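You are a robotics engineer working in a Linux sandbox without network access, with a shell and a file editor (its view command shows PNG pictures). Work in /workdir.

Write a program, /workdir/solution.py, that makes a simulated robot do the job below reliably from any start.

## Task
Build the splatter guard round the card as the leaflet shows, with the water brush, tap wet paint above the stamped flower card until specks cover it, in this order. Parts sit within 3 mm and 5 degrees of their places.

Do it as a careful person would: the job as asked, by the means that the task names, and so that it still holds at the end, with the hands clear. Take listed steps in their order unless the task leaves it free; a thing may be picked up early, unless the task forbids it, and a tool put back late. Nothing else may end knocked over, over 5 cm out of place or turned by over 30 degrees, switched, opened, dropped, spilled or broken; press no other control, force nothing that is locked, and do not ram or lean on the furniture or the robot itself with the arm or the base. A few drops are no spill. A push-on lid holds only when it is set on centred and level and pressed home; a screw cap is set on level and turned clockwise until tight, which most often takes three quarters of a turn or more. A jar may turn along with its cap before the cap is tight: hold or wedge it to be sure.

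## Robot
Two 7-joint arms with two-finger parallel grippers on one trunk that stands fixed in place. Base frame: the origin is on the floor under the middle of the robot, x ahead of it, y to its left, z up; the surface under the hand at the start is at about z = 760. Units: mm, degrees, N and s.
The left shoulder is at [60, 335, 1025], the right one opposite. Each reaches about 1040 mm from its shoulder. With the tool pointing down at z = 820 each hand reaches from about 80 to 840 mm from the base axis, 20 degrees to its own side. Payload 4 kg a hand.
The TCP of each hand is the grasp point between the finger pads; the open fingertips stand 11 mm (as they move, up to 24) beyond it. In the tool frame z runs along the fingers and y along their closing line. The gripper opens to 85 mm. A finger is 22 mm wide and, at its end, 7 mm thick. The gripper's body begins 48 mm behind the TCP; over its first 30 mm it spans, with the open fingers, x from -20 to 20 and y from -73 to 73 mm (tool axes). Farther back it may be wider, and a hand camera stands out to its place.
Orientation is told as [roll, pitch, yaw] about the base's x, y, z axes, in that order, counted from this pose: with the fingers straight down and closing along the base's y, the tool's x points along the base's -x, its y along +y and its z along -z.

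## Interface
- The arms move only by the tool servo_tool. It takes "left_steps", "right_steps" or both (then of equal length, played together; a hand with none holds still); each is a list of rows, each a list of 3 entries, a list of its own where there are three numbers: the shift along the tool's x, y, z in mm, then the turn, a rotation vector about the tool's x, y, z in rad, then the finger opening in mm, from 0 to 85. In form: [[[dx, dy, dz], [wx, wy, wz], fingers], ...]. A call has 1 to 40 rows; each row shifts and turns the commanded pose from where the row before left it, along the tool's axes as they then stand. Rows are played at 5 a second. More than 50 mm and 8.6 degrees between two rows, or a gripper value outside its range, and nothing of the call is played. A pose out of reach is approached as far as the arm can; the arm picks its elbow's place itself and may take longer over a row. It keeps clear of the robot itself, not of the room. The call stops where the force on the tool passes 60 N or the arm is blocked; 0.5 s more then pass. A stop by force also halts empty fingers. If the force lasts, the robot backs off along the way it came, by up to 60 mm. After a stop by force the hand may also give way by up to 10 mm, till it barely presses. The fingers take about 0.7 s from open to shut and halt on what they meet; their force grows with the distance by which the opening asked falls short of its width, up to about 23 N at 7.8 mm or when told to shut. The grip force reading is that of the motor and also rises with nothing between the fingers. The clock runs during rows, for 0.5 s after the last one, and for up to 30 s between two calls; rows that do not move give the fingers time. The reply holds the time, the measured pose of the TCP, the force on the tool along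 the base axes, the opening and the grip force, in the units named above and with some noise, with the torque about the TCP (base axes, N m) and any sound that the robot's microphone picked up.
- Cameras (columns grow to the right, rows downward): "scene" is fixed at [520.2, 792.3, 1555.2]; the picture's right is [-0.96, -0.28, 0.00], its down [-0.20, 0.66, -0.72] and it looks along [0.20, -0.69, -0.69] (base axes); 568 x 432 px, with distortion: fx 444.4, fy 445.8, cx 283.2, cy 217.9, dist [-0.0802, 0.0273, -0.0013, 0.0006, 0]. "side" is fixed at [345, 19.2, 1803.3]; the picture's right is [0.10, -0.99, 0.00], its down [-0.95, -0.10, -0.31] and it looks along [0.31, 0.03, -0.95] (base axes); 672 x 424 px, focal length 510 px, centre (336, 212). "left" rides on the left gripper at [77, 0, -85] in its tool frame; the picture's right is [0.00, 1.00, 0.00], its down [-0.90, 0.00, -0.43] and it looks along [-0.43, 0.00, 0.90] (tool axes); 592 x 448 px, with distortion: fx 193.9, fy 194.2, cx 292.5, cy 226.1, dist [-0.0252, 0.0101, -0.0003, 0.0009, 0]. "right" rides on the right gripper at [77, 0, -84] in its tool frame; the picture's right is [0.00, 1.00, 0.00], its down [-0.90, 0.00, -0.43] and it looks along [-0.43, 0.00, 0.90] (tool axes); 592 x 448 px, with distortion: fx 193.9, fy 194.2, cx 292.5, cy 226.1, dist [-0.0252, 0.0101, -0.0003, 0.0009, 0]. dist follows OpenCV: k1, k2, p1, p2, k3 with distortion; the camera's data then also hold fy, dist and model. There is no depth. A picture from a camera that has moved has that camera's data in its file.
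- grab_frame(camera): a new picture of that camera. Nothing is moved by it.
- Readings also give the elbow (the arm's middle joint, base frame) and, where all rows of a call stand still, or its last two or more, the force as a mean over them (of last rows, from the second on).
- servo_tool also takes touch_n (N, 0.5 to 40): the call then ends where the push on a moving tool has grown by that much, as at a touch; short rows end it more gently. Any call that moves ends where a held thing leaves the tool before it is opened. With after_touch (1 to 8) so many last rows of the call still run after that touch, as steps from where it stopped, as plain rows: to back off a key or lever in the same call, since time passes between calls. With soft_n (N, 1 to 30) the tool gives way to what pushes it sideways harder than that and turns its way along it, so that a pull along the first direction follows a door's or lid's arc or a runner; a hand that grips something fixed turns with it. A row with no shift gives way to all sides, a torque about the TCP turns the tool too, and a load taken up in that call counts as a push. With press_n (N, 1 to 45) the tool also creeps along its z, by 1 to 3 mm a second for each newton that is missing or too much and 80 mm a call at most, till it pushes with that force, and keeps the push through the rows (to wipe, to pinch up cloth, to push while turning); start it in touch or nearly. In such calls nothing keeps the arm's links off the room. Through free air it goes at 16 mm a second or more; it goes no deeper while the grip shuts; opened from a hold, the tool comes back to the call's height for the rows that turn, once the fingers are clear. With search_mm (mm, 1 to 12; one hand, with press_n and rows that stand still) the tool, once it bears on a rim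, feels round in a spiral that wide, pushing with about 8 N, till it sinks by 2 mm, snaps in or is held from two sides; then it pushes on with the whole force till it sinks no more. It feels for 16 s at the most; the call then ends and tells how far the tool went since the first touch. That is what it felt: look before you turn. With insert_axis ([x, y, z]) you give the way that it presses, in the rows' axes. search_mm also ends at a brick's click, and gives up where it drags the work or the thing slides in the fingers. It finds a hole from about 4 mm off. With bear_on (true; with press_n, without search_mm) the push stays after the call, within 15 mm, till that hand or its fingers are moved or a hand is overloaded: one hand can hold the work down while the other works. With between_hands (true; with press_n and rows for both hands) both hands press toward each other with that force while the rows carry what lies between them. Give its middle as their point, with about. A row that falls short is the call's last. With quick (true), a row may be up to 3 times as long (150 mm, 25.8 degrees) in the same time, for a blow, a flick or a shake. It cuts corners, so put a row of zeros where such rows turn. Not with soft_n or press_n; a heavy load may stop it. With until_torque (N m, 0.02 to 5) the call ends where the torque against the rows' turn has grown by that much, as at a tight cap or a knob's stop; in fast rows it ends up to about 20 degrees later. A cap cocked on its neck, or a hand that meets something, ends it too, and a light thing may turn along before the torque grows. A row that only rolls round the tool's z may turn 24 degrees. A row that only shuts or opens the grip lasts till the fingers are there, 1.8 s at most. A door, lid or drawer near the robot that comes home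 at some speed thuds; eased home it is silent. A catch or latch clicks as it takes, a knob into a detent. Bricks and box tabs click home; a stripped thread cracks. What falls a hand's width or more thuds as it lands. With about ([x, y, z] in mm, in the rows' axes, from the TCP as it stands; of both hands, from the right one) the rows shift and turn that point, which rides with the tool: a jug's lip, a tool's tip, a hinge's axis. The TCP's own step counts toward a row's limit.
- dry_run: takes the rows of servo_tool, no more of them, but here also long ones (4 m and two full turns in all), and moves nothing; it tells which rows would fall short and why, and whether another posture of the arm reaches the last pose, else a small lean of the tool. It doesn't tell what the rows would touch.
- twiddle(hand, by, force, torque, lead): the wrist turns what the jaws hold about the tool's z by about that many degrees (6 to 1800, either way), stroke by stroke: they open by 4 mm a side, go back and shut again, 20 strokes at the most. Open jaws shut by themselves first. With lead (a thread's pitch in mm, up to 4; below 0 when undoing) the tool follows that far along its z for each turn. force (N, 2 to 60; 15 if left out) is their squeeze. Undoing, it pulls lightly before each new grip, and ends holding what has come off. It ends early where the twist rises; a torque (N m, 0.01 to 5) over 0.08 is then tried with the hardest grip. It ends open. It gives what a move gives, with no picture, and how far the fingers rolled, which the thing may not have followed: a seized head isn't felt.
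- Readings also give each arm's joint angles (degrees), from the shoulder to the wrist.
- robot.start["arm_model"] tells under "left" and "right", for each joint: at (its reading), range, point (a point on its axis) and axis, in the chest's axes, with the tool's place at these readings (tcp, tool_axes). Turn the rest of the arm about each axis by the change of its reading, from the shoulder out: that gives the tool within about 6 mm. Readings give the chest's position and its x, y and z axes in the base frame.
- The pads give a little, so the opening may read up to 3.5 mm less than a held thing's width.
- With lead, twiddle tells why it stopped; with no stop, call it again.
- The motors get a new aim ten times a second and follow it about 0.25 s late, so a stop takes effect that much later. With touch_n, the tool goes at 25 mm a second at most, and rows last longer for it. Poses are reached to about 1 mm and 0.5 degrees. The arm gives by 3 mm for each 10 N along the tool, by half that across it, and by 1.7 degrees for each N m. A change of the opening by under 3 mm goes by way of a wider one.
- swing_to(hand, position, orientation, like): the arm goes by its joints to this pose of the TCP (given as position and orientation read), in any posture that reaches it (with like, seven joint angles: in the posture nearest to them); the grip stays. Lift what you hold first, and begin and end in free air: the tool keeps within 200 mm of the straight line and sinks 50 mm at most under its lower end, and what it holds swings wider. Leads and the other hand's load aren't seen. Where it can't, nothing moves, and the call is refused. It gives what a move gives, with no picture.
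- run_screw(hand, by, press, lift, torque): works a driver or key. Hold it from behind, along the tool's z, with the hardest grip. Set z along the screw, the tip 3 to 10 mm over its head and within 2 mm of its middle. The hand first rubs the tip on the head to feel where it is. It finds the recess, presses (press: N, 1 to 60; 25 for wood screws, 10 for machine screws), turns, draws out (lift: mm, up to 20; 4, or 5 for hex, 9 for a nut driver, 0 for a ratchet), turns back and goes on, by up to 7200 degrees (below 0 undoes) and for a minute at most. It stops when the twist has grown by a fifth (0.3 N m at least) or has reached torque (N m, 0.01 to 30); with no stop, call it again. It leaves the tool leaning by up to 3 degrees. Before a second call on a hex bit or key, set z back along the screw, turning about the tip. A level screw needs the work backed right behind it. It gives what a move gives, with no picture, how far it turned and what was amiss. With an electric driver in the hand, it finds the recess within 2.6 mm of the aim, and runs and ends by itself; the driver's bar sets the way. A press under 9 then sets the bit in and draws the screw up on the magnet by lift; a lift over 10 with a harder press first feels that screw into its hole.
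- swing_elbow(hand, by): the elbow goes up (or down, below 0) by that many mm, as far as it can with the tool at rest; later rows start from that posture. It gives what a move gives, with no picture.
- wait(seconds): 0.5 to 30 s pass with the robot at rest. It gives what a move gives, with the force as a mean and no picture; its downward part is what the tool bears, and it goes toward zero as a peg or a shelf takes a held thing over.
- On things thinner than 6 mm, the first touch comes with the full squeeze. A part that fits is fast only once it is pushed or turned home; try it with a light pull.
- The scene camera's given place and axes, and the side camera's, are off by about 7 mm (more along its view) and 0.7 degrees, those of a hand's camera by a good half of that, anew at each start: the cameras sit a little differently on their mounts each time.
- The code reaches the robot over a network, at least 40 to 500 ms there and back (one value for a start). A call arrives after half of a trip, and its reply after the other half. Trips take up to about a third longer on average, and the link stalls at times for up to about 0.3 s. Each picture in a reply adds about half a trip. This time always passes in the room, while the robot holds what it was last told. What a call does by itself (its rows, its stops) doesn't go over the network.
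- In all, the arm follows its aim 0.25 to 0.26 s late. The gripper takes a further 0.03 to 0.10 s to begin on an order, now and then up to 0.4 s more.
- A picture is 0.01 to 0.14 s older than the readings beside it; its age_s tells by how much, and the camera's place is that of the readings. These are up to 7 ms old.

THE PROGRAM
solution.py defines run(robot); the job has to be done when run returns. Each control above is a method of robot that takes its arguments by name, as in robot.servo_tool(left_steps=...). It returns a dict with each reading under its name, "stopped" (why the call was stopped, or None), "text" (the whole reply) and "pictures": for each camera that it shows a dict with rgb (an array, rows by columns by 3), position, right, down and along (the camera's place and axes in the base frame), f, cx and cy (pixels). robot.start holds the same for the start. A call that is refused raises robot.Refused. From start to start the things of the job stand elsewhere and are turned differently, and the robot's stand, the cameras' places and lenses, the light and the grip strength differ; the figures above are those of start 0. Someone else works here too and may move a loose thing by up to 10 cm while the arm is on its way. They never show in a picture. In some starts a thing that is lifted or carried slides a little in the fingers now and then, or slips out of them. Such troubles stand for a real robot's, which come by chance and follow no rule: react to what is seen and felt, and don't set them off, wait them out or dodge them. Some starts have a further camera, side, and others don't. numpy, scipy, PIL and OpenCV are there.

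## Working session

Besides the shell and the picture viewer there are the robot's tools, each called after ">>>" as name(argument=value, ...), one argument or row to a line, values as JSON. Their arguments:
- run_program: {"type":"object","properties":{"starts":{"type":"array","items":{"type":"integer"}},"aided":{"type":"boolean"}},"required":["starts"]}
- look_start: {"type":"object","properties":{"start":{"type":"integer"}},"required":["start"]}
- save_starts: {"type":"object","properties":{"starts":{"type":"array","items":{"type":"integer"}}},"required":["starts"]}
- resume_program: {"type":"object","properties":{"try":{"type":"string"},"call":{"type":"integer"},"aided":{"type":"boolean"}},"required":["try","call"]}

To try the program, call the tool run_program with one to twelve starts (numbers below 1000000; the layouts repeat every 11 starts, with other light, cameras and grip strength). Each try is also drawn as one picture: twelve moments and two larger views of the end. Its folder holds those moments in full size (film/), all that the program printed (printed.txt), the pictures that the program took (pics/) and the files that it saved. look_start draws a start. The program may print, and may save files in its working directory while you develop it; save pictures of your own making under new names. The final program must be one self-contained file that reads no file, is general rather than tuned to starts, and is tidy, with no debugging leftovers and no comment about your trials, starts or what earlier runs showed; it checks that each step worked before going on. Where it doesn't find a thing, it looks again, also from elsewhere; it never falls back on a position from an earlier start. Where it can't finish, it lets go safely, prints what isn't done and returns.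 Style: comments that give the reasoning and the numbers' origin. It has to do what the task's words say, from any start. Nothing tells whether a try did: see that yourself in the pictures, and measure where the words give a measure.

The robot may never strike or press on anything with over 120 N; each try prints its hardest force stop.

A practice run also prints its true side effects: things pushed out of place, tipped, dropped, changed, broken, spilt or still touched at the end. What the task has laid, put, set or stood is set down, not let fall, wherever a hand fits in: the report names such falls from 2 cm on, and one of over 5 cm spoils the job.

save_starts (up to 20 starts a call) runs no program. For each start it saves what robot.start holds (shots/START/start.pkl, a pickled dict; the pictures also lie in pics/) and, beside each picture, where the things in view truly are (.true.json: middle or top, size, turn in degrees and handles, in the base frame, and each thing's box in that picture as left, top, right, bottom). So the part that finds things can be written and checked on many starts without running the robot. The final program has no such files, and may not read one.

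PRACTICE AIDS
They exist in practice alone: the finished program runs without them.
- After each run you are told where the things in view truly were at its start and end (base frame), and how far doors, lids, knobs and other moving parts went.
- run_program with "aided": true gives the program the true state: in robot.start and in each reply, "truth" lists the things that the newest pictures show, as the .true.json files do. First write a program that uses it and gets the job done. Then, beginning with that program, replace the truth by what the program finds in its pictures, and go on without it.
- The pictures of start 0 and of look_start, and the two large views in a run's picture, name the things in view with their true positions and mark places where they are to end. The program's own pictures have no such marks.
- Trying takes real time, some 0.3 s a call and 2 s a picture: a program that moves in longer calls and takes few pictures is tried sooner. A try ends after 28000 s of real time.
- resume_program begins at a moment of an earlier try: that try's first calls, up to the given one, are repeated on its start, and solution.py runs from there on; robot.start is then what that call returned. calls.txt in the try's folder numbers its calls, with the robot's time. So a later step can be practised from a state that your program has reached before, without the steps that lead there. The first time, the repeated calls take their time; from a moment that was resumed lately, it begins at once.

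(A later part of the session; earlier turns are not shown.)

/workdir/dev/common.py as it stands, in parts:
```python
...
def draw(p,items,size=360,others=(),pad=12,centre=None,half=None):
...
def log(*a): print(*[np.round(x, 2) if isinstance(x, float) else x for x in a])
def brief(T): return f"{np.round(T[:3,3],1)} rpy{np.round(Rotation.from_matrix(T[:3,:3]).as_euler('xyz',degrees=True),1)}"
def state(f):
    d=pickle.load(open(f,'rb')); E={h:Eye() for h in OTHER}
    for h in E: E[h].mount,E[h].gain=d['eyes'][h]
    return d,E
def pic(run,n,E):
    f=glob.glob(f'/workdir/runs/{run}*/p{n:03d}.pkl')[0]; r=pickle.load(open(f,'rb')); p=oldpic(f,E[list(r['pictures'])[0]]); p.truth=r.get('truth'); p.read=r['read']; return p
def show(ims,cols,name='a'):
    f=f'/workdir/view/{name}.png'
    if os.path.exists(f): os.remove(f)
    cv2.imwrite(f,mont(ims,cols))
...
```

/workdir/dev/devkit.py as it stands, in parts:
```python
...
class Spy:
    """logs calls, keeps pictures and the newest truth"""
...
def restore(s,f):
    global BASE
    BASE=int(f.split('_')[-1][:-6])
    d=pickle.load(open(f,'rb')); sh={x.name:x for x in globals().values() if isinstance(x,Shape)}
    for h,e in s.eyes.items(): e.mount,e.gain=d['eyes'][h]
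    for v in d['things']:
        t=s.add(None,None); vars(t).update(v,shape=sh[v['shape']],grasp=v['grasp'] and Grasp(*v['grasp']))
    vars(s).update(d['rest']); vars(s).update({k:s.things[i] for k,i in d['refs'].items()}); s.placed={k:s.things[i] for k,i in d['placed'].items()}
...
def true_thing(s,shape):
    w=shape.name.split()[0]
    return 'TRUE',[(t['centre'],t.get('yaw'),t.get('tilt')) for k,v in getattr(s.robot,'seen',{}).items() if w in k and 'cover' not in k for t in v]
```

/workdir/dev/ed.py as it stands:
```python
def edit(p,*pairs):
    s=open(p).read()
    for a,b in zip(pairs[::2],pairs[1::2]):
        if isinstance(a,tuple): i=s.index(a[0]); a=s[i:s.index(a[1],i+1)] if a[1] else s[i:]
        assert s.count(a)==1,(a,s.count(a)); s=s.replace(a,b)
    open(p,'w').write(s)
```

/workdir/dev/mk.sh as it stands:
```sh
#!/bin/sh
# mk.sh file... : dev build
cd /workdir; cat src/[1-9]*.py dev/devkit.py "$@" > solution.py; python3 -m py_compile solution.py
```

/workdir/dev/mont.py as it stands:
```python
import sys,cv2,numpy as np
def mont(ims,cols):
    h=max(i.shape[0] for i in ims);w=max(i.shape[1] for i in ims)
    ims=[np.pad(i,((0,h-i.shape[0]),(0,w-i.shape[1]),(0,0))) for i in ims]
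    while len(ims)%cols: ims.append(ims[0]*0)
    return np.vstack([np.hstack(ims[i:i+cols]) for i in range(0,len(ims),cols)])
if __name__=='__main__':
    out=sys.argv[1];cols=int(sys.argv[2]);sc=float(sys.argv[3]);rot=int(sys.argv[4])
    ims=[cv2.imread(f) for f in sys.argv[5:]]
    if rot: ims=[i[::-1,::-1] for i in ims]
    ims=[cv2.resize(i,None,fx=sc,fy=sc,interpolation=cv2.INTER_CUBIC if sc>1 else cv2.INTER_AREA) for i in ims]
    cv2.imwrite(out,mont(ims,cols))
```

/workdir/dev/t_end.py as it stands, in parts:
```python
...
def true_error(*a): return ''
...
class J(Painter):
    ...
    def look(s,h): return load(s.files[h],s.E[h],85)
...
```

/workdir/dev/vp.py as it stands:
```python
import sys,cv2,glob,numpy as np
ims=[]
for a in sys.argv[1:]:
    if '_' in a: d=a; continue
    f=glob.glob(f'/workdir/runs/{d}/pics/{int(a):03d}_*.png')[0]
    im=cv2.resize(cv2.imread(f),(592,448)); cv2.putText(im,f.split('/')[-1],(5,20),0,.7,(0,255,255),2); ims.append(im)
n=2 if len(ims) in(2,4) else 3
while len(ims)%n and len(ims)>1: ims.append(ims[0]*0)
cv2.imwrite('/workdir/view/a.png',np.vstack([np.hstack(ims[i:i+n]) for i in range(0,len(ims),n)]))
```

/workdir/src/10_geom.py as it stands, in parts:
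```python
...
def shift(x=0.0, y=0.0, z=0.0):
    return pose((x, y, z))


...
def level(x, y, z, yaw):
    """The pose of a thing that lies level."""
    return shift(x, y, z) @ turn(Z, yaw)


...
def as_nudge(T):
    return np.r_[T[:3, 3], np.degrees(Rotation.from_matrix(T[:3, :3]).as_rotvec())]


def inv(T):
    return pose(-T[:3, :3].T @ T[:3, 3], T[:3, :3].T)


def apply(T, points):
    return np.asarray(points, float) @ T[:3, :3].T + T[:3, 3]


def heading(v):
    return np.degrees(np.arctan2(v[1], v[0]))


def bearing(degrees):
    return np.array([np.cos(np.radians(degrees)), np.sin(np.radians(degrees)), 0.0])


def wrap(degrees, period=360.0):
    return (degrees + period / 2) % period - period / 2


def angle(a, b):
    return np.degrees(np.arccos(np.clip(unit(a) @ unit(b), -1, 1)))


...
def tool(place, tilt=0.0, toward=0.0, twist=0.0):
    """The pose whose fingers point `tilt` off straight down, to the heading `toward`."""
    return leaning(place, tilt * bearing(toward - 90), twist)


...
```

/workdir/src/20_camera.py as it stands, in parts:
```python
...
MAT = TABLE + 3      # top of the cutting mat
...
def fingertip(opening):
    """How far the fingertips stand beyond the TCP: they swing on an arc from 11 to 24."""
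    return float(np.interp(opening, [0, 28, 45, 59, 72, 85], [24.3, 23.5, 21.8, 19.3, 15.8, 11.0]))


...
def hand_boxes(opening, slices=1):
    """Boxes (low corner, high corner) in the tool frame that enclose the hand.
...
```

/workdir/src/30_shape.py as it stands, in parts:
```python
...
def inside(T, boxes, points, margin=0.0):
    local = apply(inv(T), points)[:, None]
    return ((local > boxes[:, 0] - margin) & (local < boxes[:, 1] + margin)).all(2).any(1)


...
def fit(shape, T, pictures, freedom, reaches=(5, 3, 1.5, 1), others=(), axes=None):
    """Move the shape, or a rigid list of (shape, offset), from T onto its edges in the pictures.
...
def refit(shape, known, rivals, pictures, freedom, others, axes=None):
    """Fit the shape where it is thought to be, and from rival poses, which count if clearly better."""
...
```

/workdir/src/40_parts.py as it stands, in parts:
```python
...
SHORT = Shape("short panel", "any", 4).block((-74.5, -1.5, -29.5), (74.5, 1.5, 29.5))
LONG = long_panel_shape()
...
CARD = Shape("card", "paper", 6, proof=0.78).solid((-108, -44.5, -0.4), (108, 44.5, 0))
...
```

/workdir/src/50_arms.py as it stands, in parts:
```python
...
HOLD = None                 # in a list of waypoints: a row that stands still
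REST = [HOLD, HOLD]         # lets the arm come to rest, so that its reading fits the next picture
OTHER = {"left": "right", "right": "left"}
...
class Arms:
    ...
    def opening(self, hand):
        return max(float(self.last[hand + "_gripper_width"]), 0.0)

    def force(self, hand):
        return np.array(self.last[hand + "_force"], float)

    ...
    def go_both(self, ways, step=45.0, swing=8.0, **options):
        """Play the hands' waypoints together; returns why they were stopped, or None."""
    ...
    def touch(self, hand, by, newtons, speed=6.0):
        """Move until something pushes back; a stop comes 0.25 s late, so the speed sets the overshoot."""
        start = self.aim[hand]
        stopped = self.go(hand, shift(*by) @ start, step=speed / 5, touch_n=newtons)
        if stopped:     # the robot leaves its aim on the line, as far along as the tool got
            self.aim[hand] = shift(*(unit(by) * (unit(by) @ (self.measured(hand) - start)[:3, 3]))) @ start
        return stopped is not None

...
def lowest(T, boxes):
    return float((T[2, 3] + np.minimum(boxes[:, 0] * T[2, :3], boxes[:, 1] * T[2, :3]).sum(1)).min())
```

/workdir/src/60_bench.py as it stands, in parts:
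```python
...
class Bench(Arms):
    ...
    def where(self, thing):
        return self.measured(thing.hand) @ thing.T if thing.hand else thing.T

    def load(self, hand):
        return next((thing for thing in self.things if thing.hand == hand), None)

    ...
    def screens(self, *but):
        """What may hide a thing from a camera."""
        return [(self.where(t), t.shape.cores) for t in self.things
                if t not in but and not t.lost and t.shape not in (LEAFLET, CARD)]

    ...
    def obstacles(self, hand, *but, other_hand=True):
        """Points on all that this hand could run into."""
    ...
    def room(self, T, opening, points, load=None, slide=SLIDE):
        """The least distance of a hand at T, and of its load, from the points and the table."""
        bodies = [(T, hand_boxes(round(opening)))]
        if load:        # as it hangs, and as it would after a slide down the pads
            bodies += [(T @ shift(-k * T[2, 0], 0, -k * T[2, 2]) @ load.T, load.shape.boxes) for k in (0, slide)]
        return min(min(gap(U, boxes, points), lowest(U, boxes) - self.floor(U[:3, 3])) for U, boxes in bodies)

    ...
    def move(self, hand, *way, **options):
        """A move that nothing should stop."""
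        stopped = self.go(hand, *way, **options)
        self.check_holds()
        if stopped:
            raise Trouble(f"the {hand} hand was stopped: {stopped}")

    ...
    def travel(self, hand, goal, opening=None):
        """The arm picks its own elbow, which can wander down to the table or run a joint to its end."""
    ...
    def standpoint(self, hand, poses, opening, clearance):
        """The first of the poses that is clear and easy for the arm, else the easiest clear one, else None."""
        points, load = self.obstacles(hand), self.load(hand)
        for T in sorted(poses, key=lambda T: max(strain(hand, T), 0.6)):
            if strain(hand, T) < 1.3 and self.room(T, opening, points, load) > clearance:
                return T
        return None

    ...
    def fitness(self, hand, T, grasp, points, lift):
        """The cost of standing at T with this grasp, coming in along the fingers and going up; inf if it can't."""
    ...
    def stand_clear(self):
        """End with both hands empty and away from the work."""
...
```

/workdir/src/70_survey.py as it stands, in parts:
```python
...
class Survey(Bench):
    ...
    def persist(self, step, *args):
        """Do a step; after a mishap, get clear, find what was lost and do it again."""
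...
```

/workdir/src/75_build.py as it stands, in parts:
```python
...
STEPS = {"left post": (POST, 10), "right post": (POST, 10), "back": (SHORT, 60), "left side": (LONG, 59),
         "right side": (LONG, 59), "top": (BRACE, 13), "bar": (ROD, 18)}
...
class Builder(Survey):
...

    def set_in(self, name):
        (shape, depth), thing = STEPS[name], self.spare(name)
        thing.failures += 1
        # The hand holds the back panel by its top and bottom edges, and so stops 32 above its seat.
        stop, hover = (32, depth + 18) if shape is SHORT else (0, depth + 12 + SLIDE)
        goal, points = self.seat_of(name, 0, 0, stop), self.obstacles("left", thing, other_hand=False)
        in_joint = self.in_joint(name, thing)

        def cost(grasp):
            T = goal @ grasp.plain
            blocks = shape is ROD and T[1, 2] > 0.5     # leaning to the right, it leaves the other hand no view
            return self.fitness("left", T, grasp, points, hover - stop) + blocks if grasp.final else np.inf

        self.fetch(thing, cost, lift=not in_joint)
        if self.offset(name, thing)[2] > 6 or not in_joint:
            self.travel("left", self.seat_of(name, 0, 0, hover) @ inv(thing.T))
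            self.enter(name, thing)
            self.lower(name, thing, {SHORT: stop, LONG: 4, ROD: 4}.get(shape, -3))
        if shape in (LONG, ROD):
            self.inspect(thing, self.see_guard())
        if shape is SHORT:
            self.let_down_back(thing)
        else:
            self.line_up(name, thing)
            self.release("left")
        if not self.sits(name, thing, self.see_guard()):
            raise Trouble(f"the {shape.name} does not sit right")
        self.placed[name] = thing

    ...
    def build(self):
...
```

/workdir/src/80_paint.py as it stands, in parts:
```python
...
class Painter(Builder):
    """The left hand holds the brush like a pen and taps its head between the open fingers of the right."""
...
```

View /workdir/view/a.png

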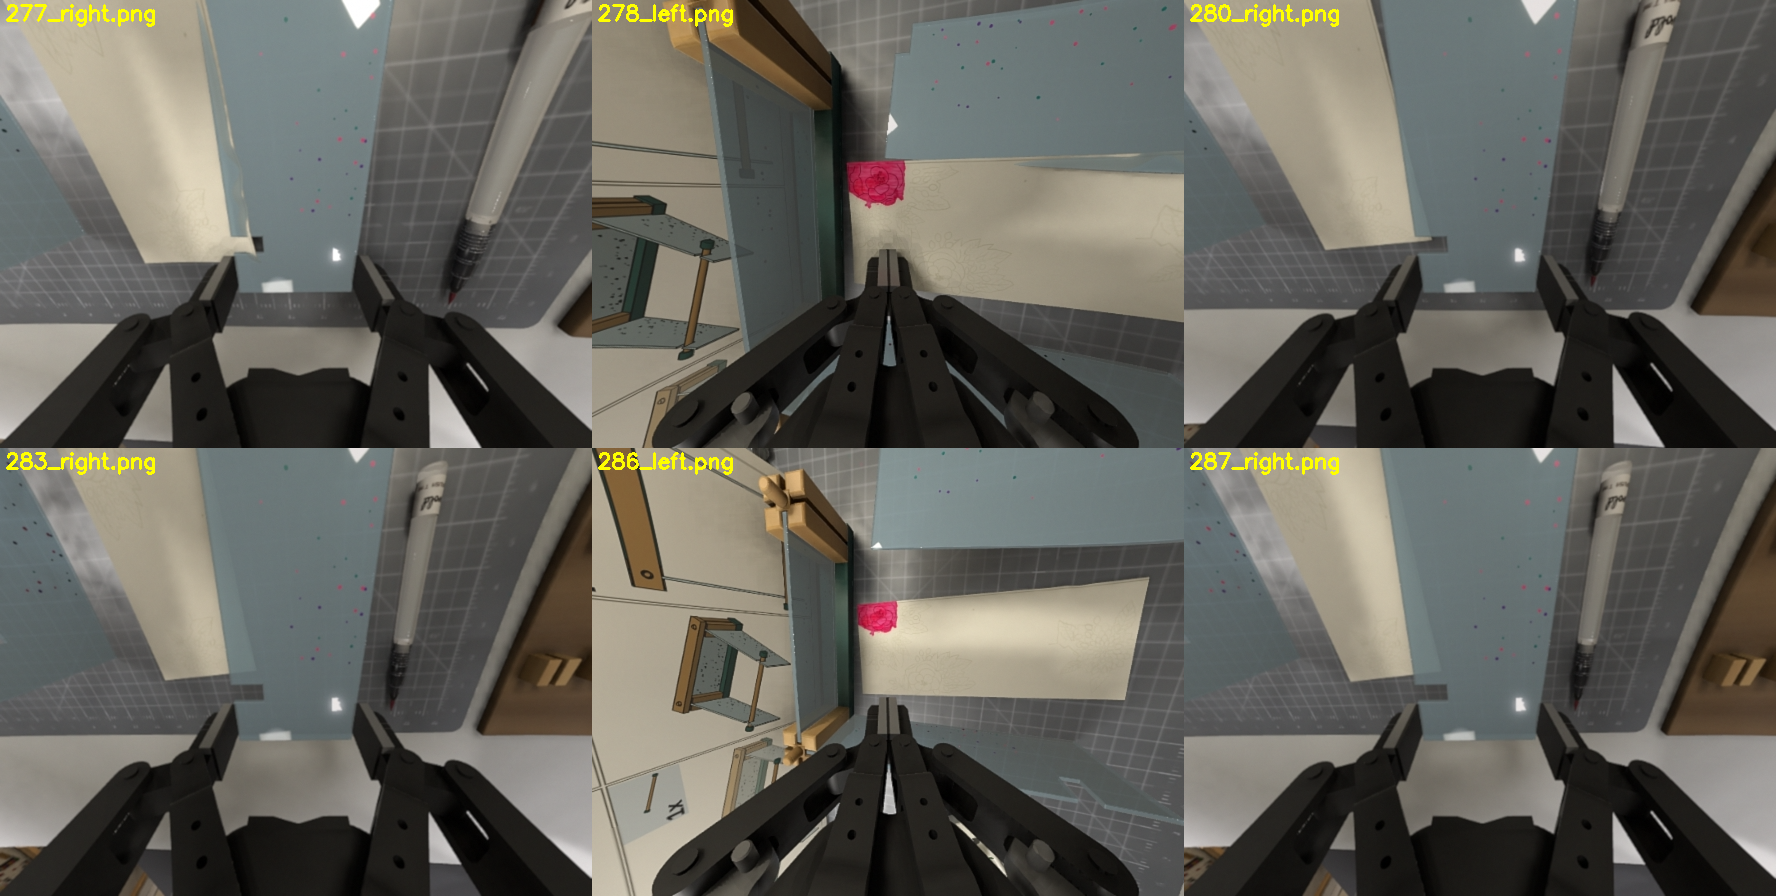

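```bash
cd /workdir && cp old/src_089/75_build.py src/75_build.py && python3 - <<'E'
exec(open('dev/ed.py').read())
edit('src/75_build.py','''    def set_in(self, name):
''','''    def draw_off_card(self, hand):
        """Draw the load off the card sideways while the other hand's fingertips hold that down, if both have room."""
        thing, other = self.load(hand), OTHER[hand]
        points, shut, presses = self.obstacles(other), thing.grasp._replace(width=0, opening=0), []
        round_about = range(-90, 91, 45)
        for x, y, *lean in itertools.product((-80, 0, 80), (-22, 22), (0, 20, 40), round_about, round_about):
            T = tool(apply(self.card.T, (x, y, 0)), *lean) @ shift(z=-fingertip(0))
            T = shift(z=MAT + 2 - lowest(T, hand_boxes(0))) @ T
            presses.append((self.fitness(other, T, shut, points, 60), T))
        cost, press = min(presses, key=first)
        aside = heading(self.card.T[:3, 1] * (inv(self.card.T) @ self.where(thing))[1, 3])
        ends = [shift(*(45 * bearing(aside + a) + 28 * Z)) @ self.aim[hand] for a in (0, 40, -40, 80, -80)]
        end = self.standpoint(hand, ends, self.opening(hand), 1)
        log("pin", cost, brief(press), end is not None and brief(end))
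        if cost < 2 and end is not None:
            self.travel(other, press @ shift(z=-60), 0)
            self.move(other, shift(z=6) @ press, HOLD, step=10)
            self.touch(other, (0, 0, -14), 4)
            self.move(other, shift(z=-2) @ self.aim[other])     # some 4 N, by the arm's give
            self.move(hand, end, step=4)
            super().lift(hand)
            self.move(other, press @ shift(z=-60), step=10)

    def lift(self, hand):
        """A panel that has fallen flat on the card may have caught its edge, so see that the card stays behind."""
        thing, start = self.load(hand), self.aim[hand]
        T, paper = self.where(thing), apply(self.card.T, CARD.skin)
        super().lift(hand)
        lay_flat = thing.shape in (LONG, SHORT) and abs(T[2, 1]) > 0.8
        if lay_flat and inside(T, thing.shape.boxes, paper, 20).any() and not self.load(OTHER[hand]):
            self.checked = -1
            self.move(hand, *REST)
            score = fit(CARD, self.card.T, [self.look(hand)], (2, 2, 0.2, 0.1, 0.1, 2), others=self.screens())[1]
            log("card stays", score)
            if score < 0.73 * CARD.proof:
                self.move(hand, start, step=5)
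                self.draw_off_card(hand)
                super().lift(hand)

    def set_in(self, name):
''')
E
cat > dev/t_289b.py <<'E'
exec(open('/workdir/dev/common.py').read())
d,E=state('/workdir/runs/091_start289/made_222.state')
sh={x.name:x for x in globals().copy().values() if isinstance(x,Shape)}
card=d['things'][d['refs']['card']]['T']; pan=d['things'][-1]['T']
scr=[(t['T'],sh[t['shape']].cores) for t in d['things'][:-1] if t['shape'] not in('card','leaflet')]
ims=[]
for run,n,C,P in (('094',236,card,shift(z=40)@pan),('094',225,card,pan),('096',250,level(648,182,763.4,4.3),shift(0,-40,45)@pan),('096',250,level(648,186,763.4,2),shift(0,-40,45)@pan)):
    p=pic(run,n,E); o=scr+[(P,LONG.cores)]
    T,s=fit(CARD,C,[p],(2,2,.2,.1,.1,2),others=o); print(run,n,s,as_nudge(inv(C)@T)); ims.append(draw(p,[(CARD,T)],450,o))
show(ims,4)
E
python3 dev/t_289b.py
```

```text
094 236 0.04493196607582089 [ 0.07 -2.86 -0.02 -0.   -0.01  2.84]
094 225 0.6936145008976012 [-2.52  0.22  0.02  0.    0.01  0.01]
096 250 0.7282887351891351 [-0.69  0.35  0.01  0.    0.   -0.04]
096 250 0.7300603011297802 [-0.86 -3.55 -0.03 -0.   -0.    2.3 ]
```

View /workdir/view/a.png

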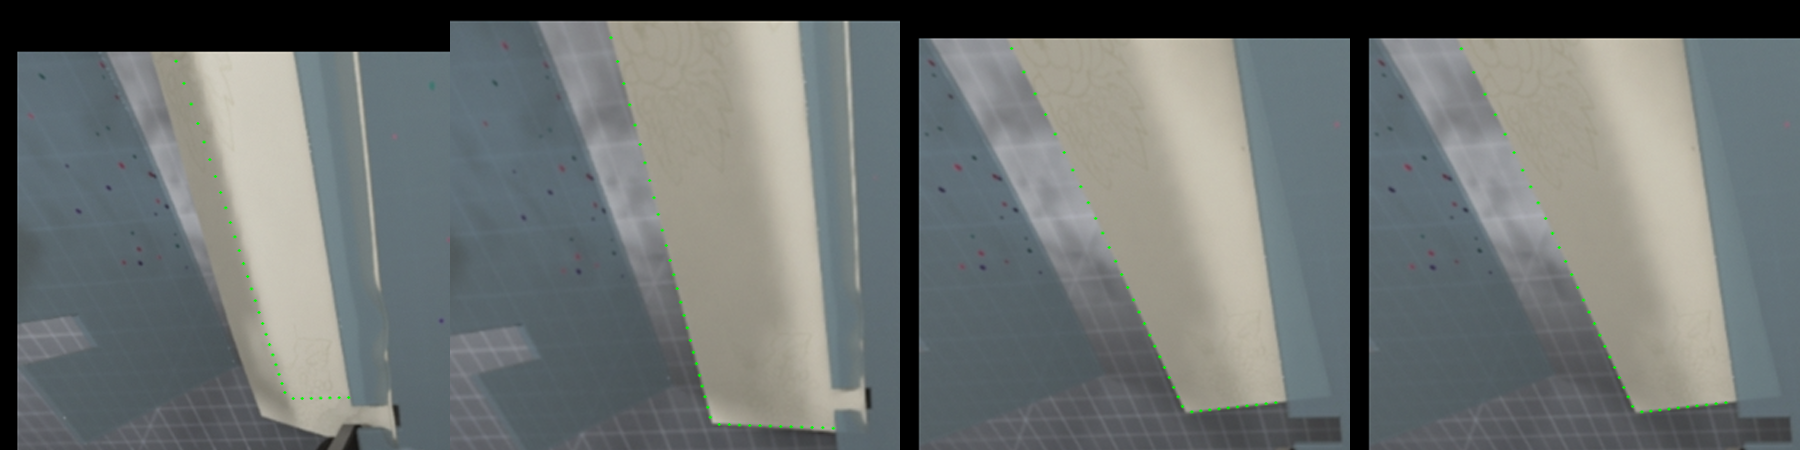

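```bash
cd /workdir && python3 - <<'E'
exec(open('dev/ed.py').read())
edit('src/75_build.py','if score < 0.73 * CARD.proof:','if score < 0.35:')
E
cat > dev/main_r.py <<'E'
import traceback
def run(robot):
    j=Painter(Spy(robot))
    try:
        restore(j,'/workdir/runs/091_start289/made_222.state')
        j.build()
        log('=========== RESULT',[(n,true_error(j,n)[:3]) for n in STEPS])
        j.stand_clear()
    except Exception: log(traceback.format_exc())
E
sh dev/mk.sh dev/main_r.py
```

```text
(no output)
```

>>> resume_program(
  try="091_start289",
  call=222,
  aided=true,
)

```text
start 289: the program ran to its end; ended at 688 s after 124 calls; force stops 0; side effects: card was pushed out of place; picture: runs/097_start289/film.png
truly, at the start (base frame, mm): grooved post middle [653.0, -344.0, 801.0], turned 88.0 degrees; long guard panel middle [591.0, -85.0, 805.0], turned 0.0 degrees; grooved post middle [608.0, -352.0, 801.0], turned -80.0 degrees; long guard panel middle [591.0, -123.0, 805.0], turned 0.0 degrees; short guard panel middle [587.0, -161.0, 798.0], turned 0.0 degrees; wooden guard brace middle [587.0, -250.0, 774.0], turned 0.0 degrees; wooden tapping rod middle [587.0, -286.0, 786.0], turned -90.0 degrees; water brush middle [610.0, 16.0, 770.0], turned 90.0 degrees; stamped flower card middle [643.0, 178.0, 763.0], its own corners [[535.0, 222.0, 763.0], [536.0, 133.0, 763.0], [752.0, 135.0, 763.0], [751.0, 223.0, 763.0]], 100% lying open; small project board middle [587.0, -185.0, 773.0], turned -90.0 degrees; water brush head middle [540.0, 16.0, 770.0], turned 90.0 degrees; sponge middle [745.0, -425.0, 776.0]; paper towel middle [775.0, -280.0, 760.0], its own corners [[721.0, -219.0, 760.0], [710.0, -329.0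, 760.0], [829.0, -341.0, 760.0], [840.0, -232.0, 760.0]], 100% lying open; cutting mat middle [701.0, 250.0, 761.0], turned -90.0 degrees
truly, at the end (base frame, mm): grooved post middle [776.0, 259.0, 808.0], turned -90.0 degrees; long guard panel middle [663.0, 97.0, 799.0], turned 1.0 degrees; grooved post middle [776.0, 99.0, 809.0], turned -3.0 degrees; long guard panel middle [666.0, 259.0, 799.0], turned 0.0 degrees; short guard panel middle [777.0, 179.0, 806.0], turned 90.0 degrees; wooden guard brace middle [587.0, -250.0, 774.0], turned 0.0 degrees; wooden tapping rod middle [587.0, -286.0, 786.0], turned -90.0 degrees; water brush middle [610.0, 16.0, 770.0], turned 90.0 degrees; stamped flower card middle [684.0, 140.0, 818.0], its own corners [[578.0, 181.0, 818.0], [587.0, 98.0, 825.0], [788.0, 99.0, 844.0], [787.0, 187.0, 840.0]], 98% lying open; small project board middle [587.0, -185.0, 773.0], turned -90.0 degrees; porcelain palette middle [620.0, 435.0, 771.0], turned -55.0 degrees; paper towel middle [775.0, -280.0, 760.0], its own corners [[721.0, -219.0, 760.0], [710.0, -329.0, 760.0], [829.0, -341.0, 760.0], [840.0, -232.0, 760.0]], 100% lying open; sponge middle [745.0, -425.0, 776.0]; rinse jar middle [800.0, -150.0, 801.0], turned -90.0 degrees; pink ink pad lid middle [762.0, 745.0, 774.0], turned -87.0 degrees; pink ink pad middle [762.0, 745.0, 767.0], turned -87.0 degrees
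truly, parts that move: water brush tuft turns from 0 (shut) to 65 (open) degrees: 0 at the start, 0 to 0 on the way, 0 at the end
Mishap: the long panel does not sit right.
Mishap: the card is not where it was.
```

```bash
cd /workdir && R=097_start289; sed -n 12,40p runs/$R/log.txt | cut -c1-200; grep "MISHAP\|RESULT\|^card\|=====\| off " runs/$R/log.txt | cut -c1-600
```

```text
#230 t460.0  R3 [538.4, 135.7, 784.6] F[-0.8, 1.2, 0.2] w85.1   
#231 t461.2  R3 [538.4, 135.3, 783.5] F[-0.3, 0.5, -0.4] w85.1   
#232 t462.2  R1 [538.3, 135.4, 783.4] F[-0.5, 0.1, 0.0] w78.9   
#233 t464.1  R8 [538.6, 135.6, 778.6] F[0.3, -0.2, 1.1] w78.9 {'touch_n': 2.0} {'stopped': 'stopped in row 6 (right hand): the force on the tool changed by as much as '} 
#234 t465.8  R2 [539.0, 135.3, 781.1] F[0.8, -0.6, 3.6] w72.6   
#235 t467.6  R6 [537.5, 135.9, 821.3] F[0.1, -0.1, -1.3] w72.6   
#236 t468.6  R2 [537.7, 135.5, 821.1] F[-0.4, 0.4, -0.8] w72.6   
#237 pic right 
card stays 0.0
#238 t471.2  R9 [537.9, 135.3, 781.0] F[-0.9, -1.2, 4.2] w72.6 q[44, 61, 2, 54, -4, 62, -45] e1226   
pin 0.86 [721.3 214.4 792.2] rpy[-165.6  -14.   -91.8] [535.3  90.5 806.6] rpy[-176.2    0.1   -3.8]
#239 t479.4  L20 [706.5, 229.3, 847.9] F[0.1, 1.3, -0.3] w0.1 q[-21, 57, -49, 74, 38, 48, 62] e1256   cpu2.9
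#240 t481.4  L7 [721.5, 213.9, 797.2] F[0.4, -0.3, 0.1] w0.1   
#241 t484.2  L12 [721.2, 214.4, 789.3] F[0.4, 1.0, 0.8] w0.1 {'touch_n': 4.0} {'stopped': 'stopped in row 11 (left hand): the force on the tool changed by as much as '} 
#242 t485.0  L1 [721.4, 214.3, 789.2] F[-0.9, 0.9, 3.3] w0.1   
#243 t488.4  R14 [534.7, 90.4, 808.9] F[0.6, 0.7, -1.5] w72.6 q[41, 55, 1, 64, -4, 59, -42] e1269   
#244 t490.3  R6 [535.5, 91.5, 851.5] F[-0.4, 1.1, -0.3] w72.6   
#245 t492.3  L7 [707.7, 229.5, 848.6] F[-0.7, 1.2, 0.2] w0.1   
#246 t494.1  R6 [535.4, 91.4, 893.8] F[-0.9, -0.1, -1.0] w72.6   
#247 t497.8  L14 [449.6, 480.7, 999.0] F[-0.2, -0.4, 0.4] w0.1 q[-68, 20, -58, 102, 17, 58, 65] e1419   
#248 t498.6 swing_to L0 [449.7, 480.5, 999.2] F[0.3, 0.1, -0.7] w0.1 {'position': [449.6, 480.7, 999.0], 'orientation': [-8.6, 5.1, 119.8], 'like': [-25.0, 11.0, 0.0, 103.0, 0.0, 56.0, 0.0]}  
#249 t500.9  R7 [419.1, 21.7, 884.3] F[-0.1, 0.7, -0.3] w72.6   
#250 t504.3  L13 [513.6, 72.1, 929.4] F[-0.1, 1.0, 0.1] w18.8 q[-24, 44, -49, 100, -16, 39, 1] e1333   
#251 pic left 
#252 pic right 
  refit long panel [-0.51  4.21 -0.52 -0.83 -0.06 -0.31] 0.7 rival [(array([ 0.02,  4.73, -0.34, -2.26, -0.  ,  0.11]), 0.92)]
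#253 t506.1  L2 [513.1, 66.5, 913.5] F[0.0, 0.1, 0.0] w18.8   
#254 t508.7  L10 [513.7, 37.6, 884.6] F[-0.2, 0.0, 0.4] w18.8 {'touch_n': 8.0}  
#255 t510.1  L2 [514.1, 37.6, 884.9] F[-0.2, 0.5, -0.2] w2.8   
===== right side
card stays 0.0
  off right side 2.53 False
MISHAP the long panel does not sit right
  off left post 0.95 True
  off right post 0.67 True
  off back 1.1 True
  off left side 1.4 True
MISHAP the card is not where it was
```

```bash
cd /workdir && R=097_start289; python3 dev/vp.py $R $(ls runs/$R/pics | grep png | sed -n '3,8p' | cut -c1-3)
```

```text
(no output)
```

View /workdir/view/a.png

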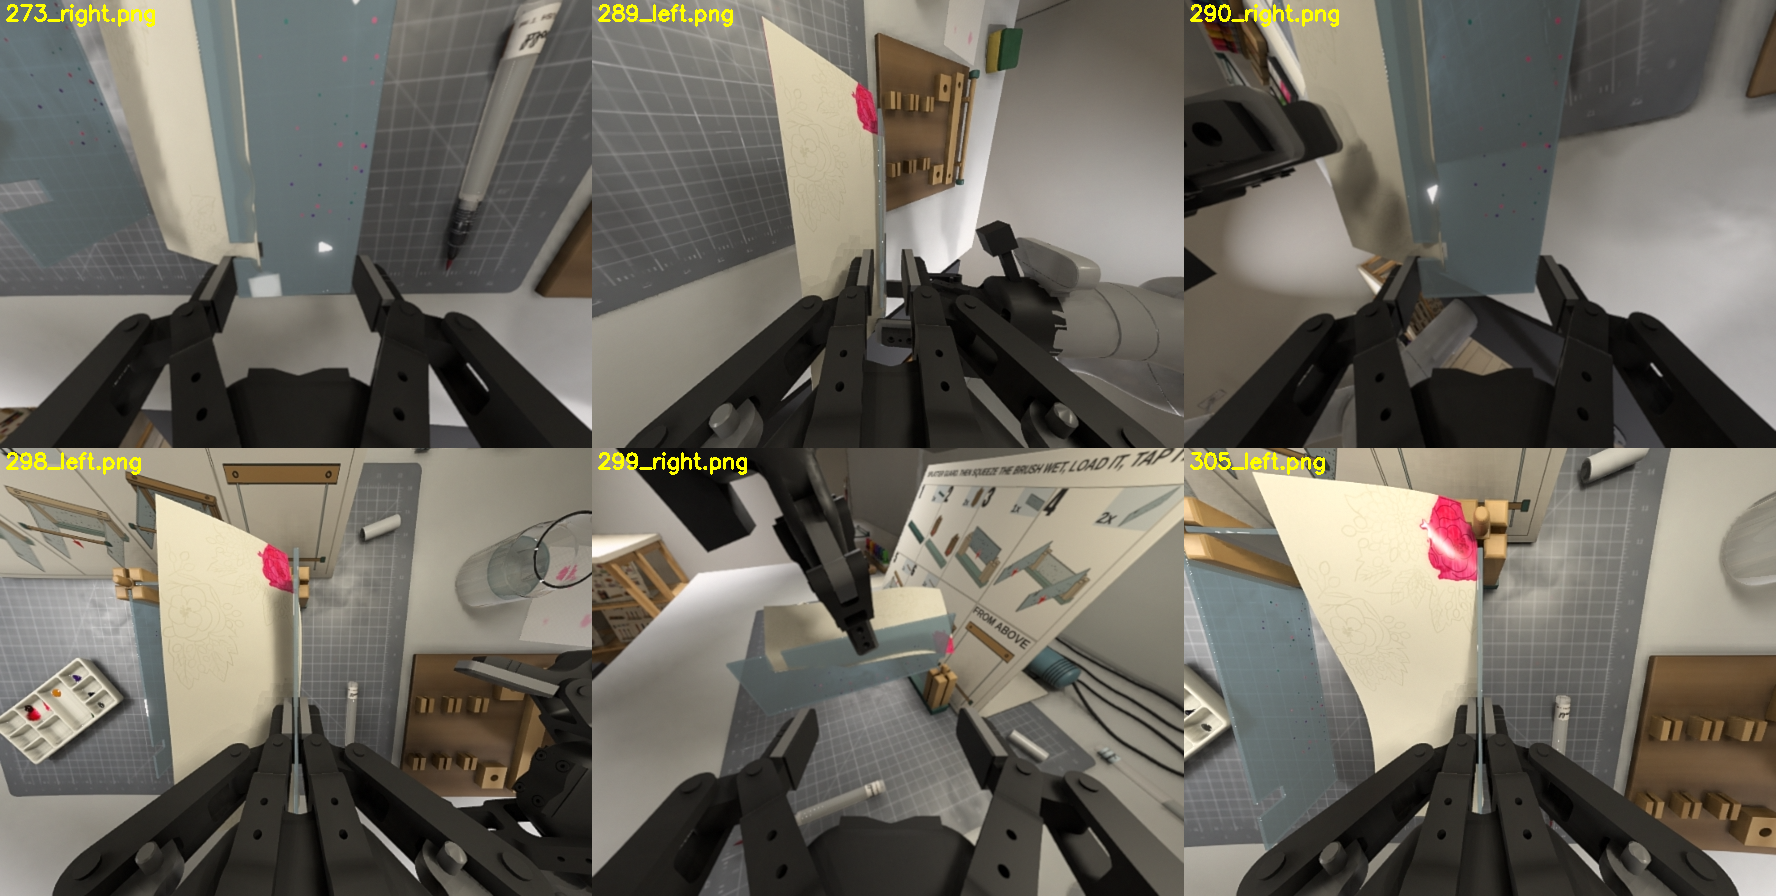

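```bash
cd /workdir && cat > dev/t_289b.py <<'E'
exec(open('/workdir/dev/common.py').read())
d,E=state('/workdir/runs/091_start289/made_222.state')
sh={x.name:x for x in globals().copy().values() if isinstance(x,Shape)}
card=d['things'][d['refs']['card']]['T']; pan=d['things'][-1]['T']
scr=[(t['T'],sh[t['shape']].cores) for t in d['things'][:-1] if t['shape'] not in('card','leaflet')]
ims=[]
for run,ns,P in (('094',(235,236),shift(z=40)@pan),('094',(225,),pan),('095',(247,248),shift(z=90)@pan),('096',(249,250),shift(0,-40,45)@pan),('097',(237,),shift(z=40)@pan)):
    p=[pic(run,n,E) for n in ns]; o=scr+[(P,LONG.cores)]
    riv=[card@level(0,y,0,a) for y in (-10,0,10) for a in (-8,-4,0,4,8)]
    T,s=refit(CARD,card,riv,p,(2,2,.2,.1,.1,2),o); print(run,ns,s,as_nudge(inv(card)@T)); ims+=[draw(q,[(CARD,T)],450,o) for q in p]
show(ims,4)
E
python3 dev/t_289b.py
```

```text
  refit card [1.57 0.05 0.   0.   0.   2.3 ] 0.16 rival [(array([  1.96, -10.43,   0.2 ,   0.03,   0.03,   4.38]), 0.27)]
094 (235, 236) 0.1566265060240964 [1.57 0.05 0.   0.   0.   2.3 ]
  refit card [-2.49  0.22  0.02  0.    0.01  0.02] 0.69 rival [(array([-3.04,  0.11,  0.09,  0.  , -0.03, -0.07]), 0.73)]
094 (225,) 0.688103930402413 [-2.49  0.22  0.02  0.    0.01  0.02]
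  refit card [ 0.54 -0.31  0.   -0.   -0.    0.01] 0.04 rival [(array([-1.79, 11.41, -0.01,  0.01,  0.  ,  4.59]), 0.19)]
095 (247, 248) 0.03785443772977066 [ 0.54 -0.31  0.   -0.   -0.    0.01]
  refit card [ 0.34 -3.44  0.01 -0.    0.    3.  ] 0.16 rival [(array([ 2.11, -9.08, -0.42,  0.09, -0.18,  8.17]), 0.84)]
096 (249, 250) 0.8391048969125984 [ 2.11 -9.08 -0.42  0.09 -0.18  8.17]
  refit card [ 0.03 -0.   -0.    0.   -0.    0.  ] 0.0 rival [(array([ 0.5 , -8.17,  0.01,  0.01, -0.02, -0.94]), 0.37)]
097 (237,) 0.37221830803264666 [ 0.5  -8.17  0.01  0.01 -0.02 -0.94]
```

View /workdir/view/a.png

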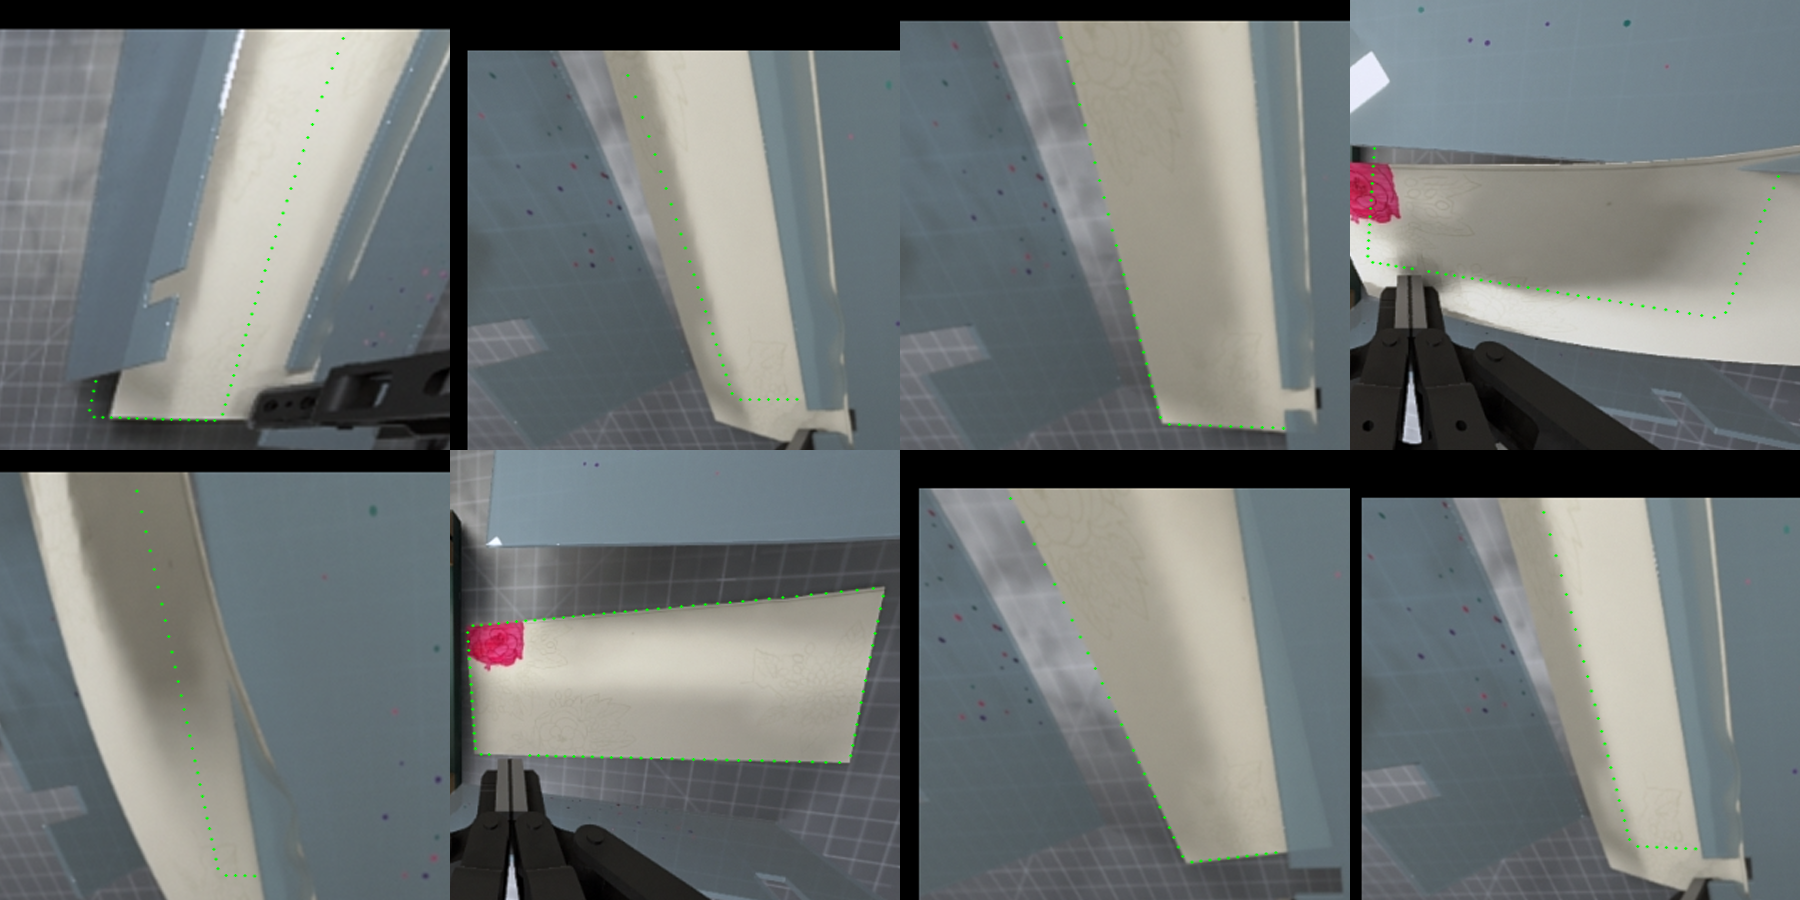

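```bash
cd /workdir && python3 - <<'E'
exec(open('dev/ed.py').read())
s=open('src/75_build.py').read()
a=s.index("            self.touch(other, (0, 0, -14), 4)"); b=s.index("    def set_in(self, name):")
s=s[:a]+'''            self.touch(other, (0, 0, -14), 4)
            self.move(other, shift(z=-5) @ self.aim[other], HOLD)       # some 12 N, by the arm's give
            self.move(hand, shift(z=-18) @ end, shift(z=30) @ end, step=4)
            log("pressing", self.force(other))
            self.move(other, press @ shift(z=-60), step=10)

    def card_lies_flat(self):
        """By both cameras: 0.7 of a lying card's edges or more fit, and under 0.3 of one that hangs on a panel."""
        self.go_both({hand: REST for hand in OTHER})
        pictures = [self.look(hand) for hand in OTHER]
        drawn = [self.card.T @ level(0, y, 0, a) for y, a in itertools.product(range(-20, 21, 10), range(-12, 13, 4))]
        return refit(CARD, self.card.T, drawn, pictures, (2, 2, 0.2, 0.1, 0.1, 2), self.screens())[1] > 0.45

    def lift(self, hand):
        """A panel that has fallen flat on the card may have caught its edge, so see that the card stays behind."""
        thing, start = self.load(hand), self.aim[hand]
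        T, paper = self.where(thing), apply(self.card.T, CARD.skin)
        super().lift(hand)
        lay_flat = thing.shape in (LONG, SHORT) and abs(T[2, 1]) > 0.8
        if lay_flat and inside(T, thing.shape.boxes, paper, 20).any() and not self.load(OTHER[hand]):
            self.checked = -1
            for _ in range(3):
                if self.card_lies_flat():
                    break
                self.move(hand, start, step=5)
                self.draw_off_card(hand)
                super().lift(hand)

'''+s[b:]
open('src/75_build.py','w').write(s)
E
cp dev/main_r.py dev/main_r2.py
cat > dev/main_r.py <<'E'
import traceback
def save(*a): pass
def run(robot):
    j=Painter(Spy(robot))
    try:
        restore(j,'/workdir/runs/091_start289/made_222.state')
        real=j.lift
        def lift(h):
            real(h); log(true_thing(j,CARD)); raise KeyError
        j.lift=lift
        j.persist(j.next_part)
    except Exception: log(traceback.format_exc())
E
sh dev/mk.sh dev/main_r.py
```

```text
(no output)
```

>>> resume_program(
  try="091_start289",
  call=222,
  aided=true,
)

```text
start 289: the program ran to its end; ended at 474 s after 17 calls; force stops 0; side effects: cutting mat was pushed out of place; test strip was pushed out of place; cutting mat is still touched; guard side0 is still touched; card is still touched; picture: runs/098_start289/film.png
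truly, at the start (base frame, mm): grooved post middle [653.0, -344.0, 801.0], turned 88.0 degrees; long guard panel middle [591.0, -85.0, 805.0], turned 0.0 degrees; grooved post middle [608.0, -352.0, 801.0], turned -80.0 degrees; long guard panel middle [591.0, -123.0, 805.0], turned 0.0 degrees; short guard panel middle [587.0, -161.0, 798.0], turned 0.0 degrees; wooden guard brace middle [587.0, -250.0, 774.0], turned 0.0 degrees; wooden tapping rod middle [587.0, -286.0, 786.0], turned -90.0 degrees; water brush middle [610.0, 16.0, 770.0], turned 90.0 degrees; stamped flower card middle [643.0, 178.0, 763.0], its own corners [[535.0, 222.0, 763.0], [536.0, 133.0, 763.0], [752.0, 135.0, 763.0], [751.0, 223.0, 763.0]], 100% lying open; small project board middle [587.0, -185.0, 773.0], turned -90.0 degrees; water brush head middle [540.0, 16.0, 770.0], turned 90.0 degrees; sponge middle [745.0, -425.0, 776.0]; paper towel middle [775.0, -280.0, 760.0], its own corners [[721.0, -219.0, 760.0], [710.0, -329.0, 760.0], [829.0, -341.0, 760.0], [840.0, -232.0, 760.0]], 100% lying open; cutting mat middle [701.0, 250.0, 761.0], turned -90.0 degrees
truly, at the end (base frame, mm): grooved post middle [760.0, 352.0, 788.0], turned 0.0 degrees; long guard panel middle [626.0, 146.0, 794.0], turned -2.0 degrees; grooved post middle [781.0, 115.0, 814.0], turned 0.0 degrees; long guard panel middle [653.0, 316.0, 788.0], turned 12.0 degrees; short guard panel middle [762.0, 233.0, 784.0], turned 84.0 degrees; wooden guard brace middle [587.0, -250.0, 774.0], turned 0.0 degrees; wooden tapping rod middle [587.0, -286.0, 786.0], turned -90.0 degrees; water brush middle [611.0, 30.0, 802.0], turned 90.0 degrees; stamped flower card middle [646.0, 196.0, 764.0], its own corners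 [[543.0, 232.0, 730.0], [541.0, 165.0, 787.0], [746.0, 145.0, 770.0], [749.0, 202.0, 709.0]], 69% lying open; water brush head middle [545.0, 30.0, 776.0], turned 90.0 degrees; cutting mat middle [702.0, 266.0, 776.0], turned -90.0 degrees; green guard rail middle [778.0, 195.0, 775.0], turned -90.0 degrees; porcelain palette middle [620.0, 450.0, 784.0], turned -55.0 degrees; small project board middle [587.0, -185.0, 773.0], turned -90.0 degrees; brush cover middle [859.0, 10.0, 772.0], turned 7.0 degrees; splatter guard leaflet middle [889.0, 276.0, 904.0], turned -90.0 degrees
truly, parts that move: water brush tuft turns from 0 (shut) to 65 (open) degrees: 0 at the start, -1.1 to 0 on the way, 0 at the end
Mishap: the right hand was stopped: stopped in row 9 (right hand): the held thing left the tool; the commanded pose is now the measured one.
```

```bash
cd /workdir && R=098_start289; tail -n +13 runs/$R/log.txt | grep -v "pic" | cut -c1-220
```

```text
#232 t463.5  R8 [537.9, 135.7, 779.0] F[-0.2, 0.1, 0.4] w79.7 {'touch_n': 2.0} {'stopped': 'stopped in row 8 (right hand): the force on the tool changed by as much as '} 
#233 t465.2  R2 [538.4, 135.3, 781.1] F[0.7, 0.7, 3.0] w72.8   
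#234 t467.0  R6 [538.2, 135.3, 821.3] F[-1.1, 0.0, -0.3] w72.8   
#235 t468.0  L2 [450.6, 479.9, 1000.3] F[-0.7, -0.7, -0.3] w18.9 R2 [538.1, 135.3, 820.8] F[-0.6, 0.8, -0.5] w72.8   
  refit card [ 2.74  0.35 -0.    0.   -0.    1.84] 0.17 rival [(array([ 1.44, 21.09,  0.02,  0.02, -0.05,  3.87]), 0.31)]
#238 t471.7  R9 [541.3, 134.1, 798.9] F[-1.4, -6.6, 6.3] w50.6 q[42, 61, 1, 51, -5, 66, -43] e1228  {'stopped': 'stopped in row 9 (right hand): the held thing left the tool; the commanded '} 
MISHAP the right hand was stopped: stopped in row 9 (right hand): the held thing left the tool; the commanded pose is now the measured one
#239 t473.6  R6 [540.9, 137.1, 805.4] F[16.2, 10.6, -18.4] w50.1   
('TRUE', [([646.0, 196.0, 764.0], None, None)])
Traceback (most recent call last):
  File "solution.py", line 1788, in persist
    return step(*args)
  File "solution.py", line 2120, in next_part
    return self.set_in(name)
           ~~~~~~~~~~~^^^^^^
  File "solution.py", line 2067, in set_in
    self.fetch(thing, cost, lift=not in_joint)
    ~~~~~~~~~~^^^^^^^^^^^^^^^^^^^^^^^^^^^^^^^^
  File "solution.py", line 1518, in fetch
    self.lift(hand)
    ~~~~~~~~~^^^^^^
  File "solution.py", line 2457, in lift
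    real(h); log(true_thing(j,CARD)); raise KeyError
    ~~~~^^^
  File "solution.py", line 2050, in lift
    self.move(hand, start, step=5)
    ~~~~~~~~~^^^^^^^^^^^^^^^^^^^^^
  File "solution.py", line 1258, in move
    raise Trouble(f"the {hand} hand was stopped: {stopped}")
<run_path>.Trouble: the right hand was stopped: stopped in row 9 (right hand): the held thing left the tool; the commanded pose is now the measured one

During handling of the above exception, another exception occurred:

Traceback (most recent call last):
  File "solution.py", line 2459, in run
    j.persist(j.next_part)
    ~~~~~~~~~^^^^^^^^^^^^^
  File "solution.py", line 1793, in persist
    self.back_off()
    ~~~~~~~~~~~~~^^
  File "solution.py", line 1546, in back_off
    self.lift(hand)
    ~~~~~~~~~^^^^^^
  File "solution.py", line 2457, in lift
    real(h); log(true_thing(j,CARD)); raise KeyError
                                      ^^^^^^^^^^^^^^
KeyError
```

```bash
cd /workdir && cp old/src_089/75_build.py src/75_build.py && python3 - <<'E'
exec(open('dev/ed.py').read())
edit('src/75_build.py','''    def set_in(self, name):
''','''    def draw_off_card(self, hand):
        """Draw the load off the card sideways while the other hand's fingertips hold that down, if both have room."""
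        thing, other = self.load(hand), OTHER[hand]
        points, shut, presses = self.obstacles(other), thing.grasp._replace(width=0, opening=0), []
        round_about = range(-90, 91, 45)
        for x, y, *lean in itertools.product((-80, 0, 80), (-22, 22), (0, 20, 40), round_about, round_about):
            T = tool(apply(self.card.T, (x, y, 0)), *lean) @ shift(z=-fingertip(0))
            T = shift(z=MAT + 2 - lowest(T, hand_boxes(0))) @ T
            presses.append((self.fitness(other, T, shut, points, 60), T))
        cost, press = min(presses, key=first)
        aside = heading(self.card.T[:3, 1] * (inv(self.card.T) @ self.where(thing))[1, 3])
        ends = [shift(*(45 * bearing(aside + a) + 30 * Z)) @ self.aim[hand] for a in (0, 40, -40, 80, -80)]
        end = self.standpoint(hand, ends, self.opening(hand), 1)
        log("pin", cost, brief(press), end is not None and brief(end))
        if cost < 2 and end is not None:
            self.checked = -1
            self.travel(other, press @ shift(z=-60), 0)
            self.move(other, shift(z=6) @ press, HOLD, step=10)
            self.touch(other, (0, 0, -14), 4)
            self.move(other, shift(z=-4) @ self.aim[other], HOLD)       # some 9 N, by the arm's give
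            log("pressing", self.force(other))
            self.move(hand, shift(z=-15) @ end, shift(z=30) @ end, step=4)
            log("pressing", self.force(other))
            self.move(other, press @ shift(z=-60), step=10)

    def lift(self, hand):
        """A fallen panel that leans by 3 to 30 degrees over the card may have caught its edge and would carry it off."""
        thing = self.load(hand)
        T, paper = self.where(thing), apply(self.card.T, CARD.skin)
        leans = thing.shape in (LONG, SHORT) and 3 < abs(wrap(angle(T[:3, 1], Z), 180)) < 30
        if leans and inside(T, thing.shape.boxes, paper, 20).any() and not self.load(OTHER[hand]):
            self.draw_off_card(hand)
        super().lift(hand)

    def set_in(self, name):
''')
E
grep -n "def grip" -A24 src/60_bench.py | grep -n "nudge"
sed -i "s/real(h); log/real(h); j.look('left'); j.look('right'); log/" dev/main_r.py; sh dev/mk.sh dev/main_r.py
```

```text
19:336-        thing.T = nudge(as_nudge(inv(stood) @ T) * [1, 0, 1, 0, 1, 0]) @ inv(grasp.plain)
```

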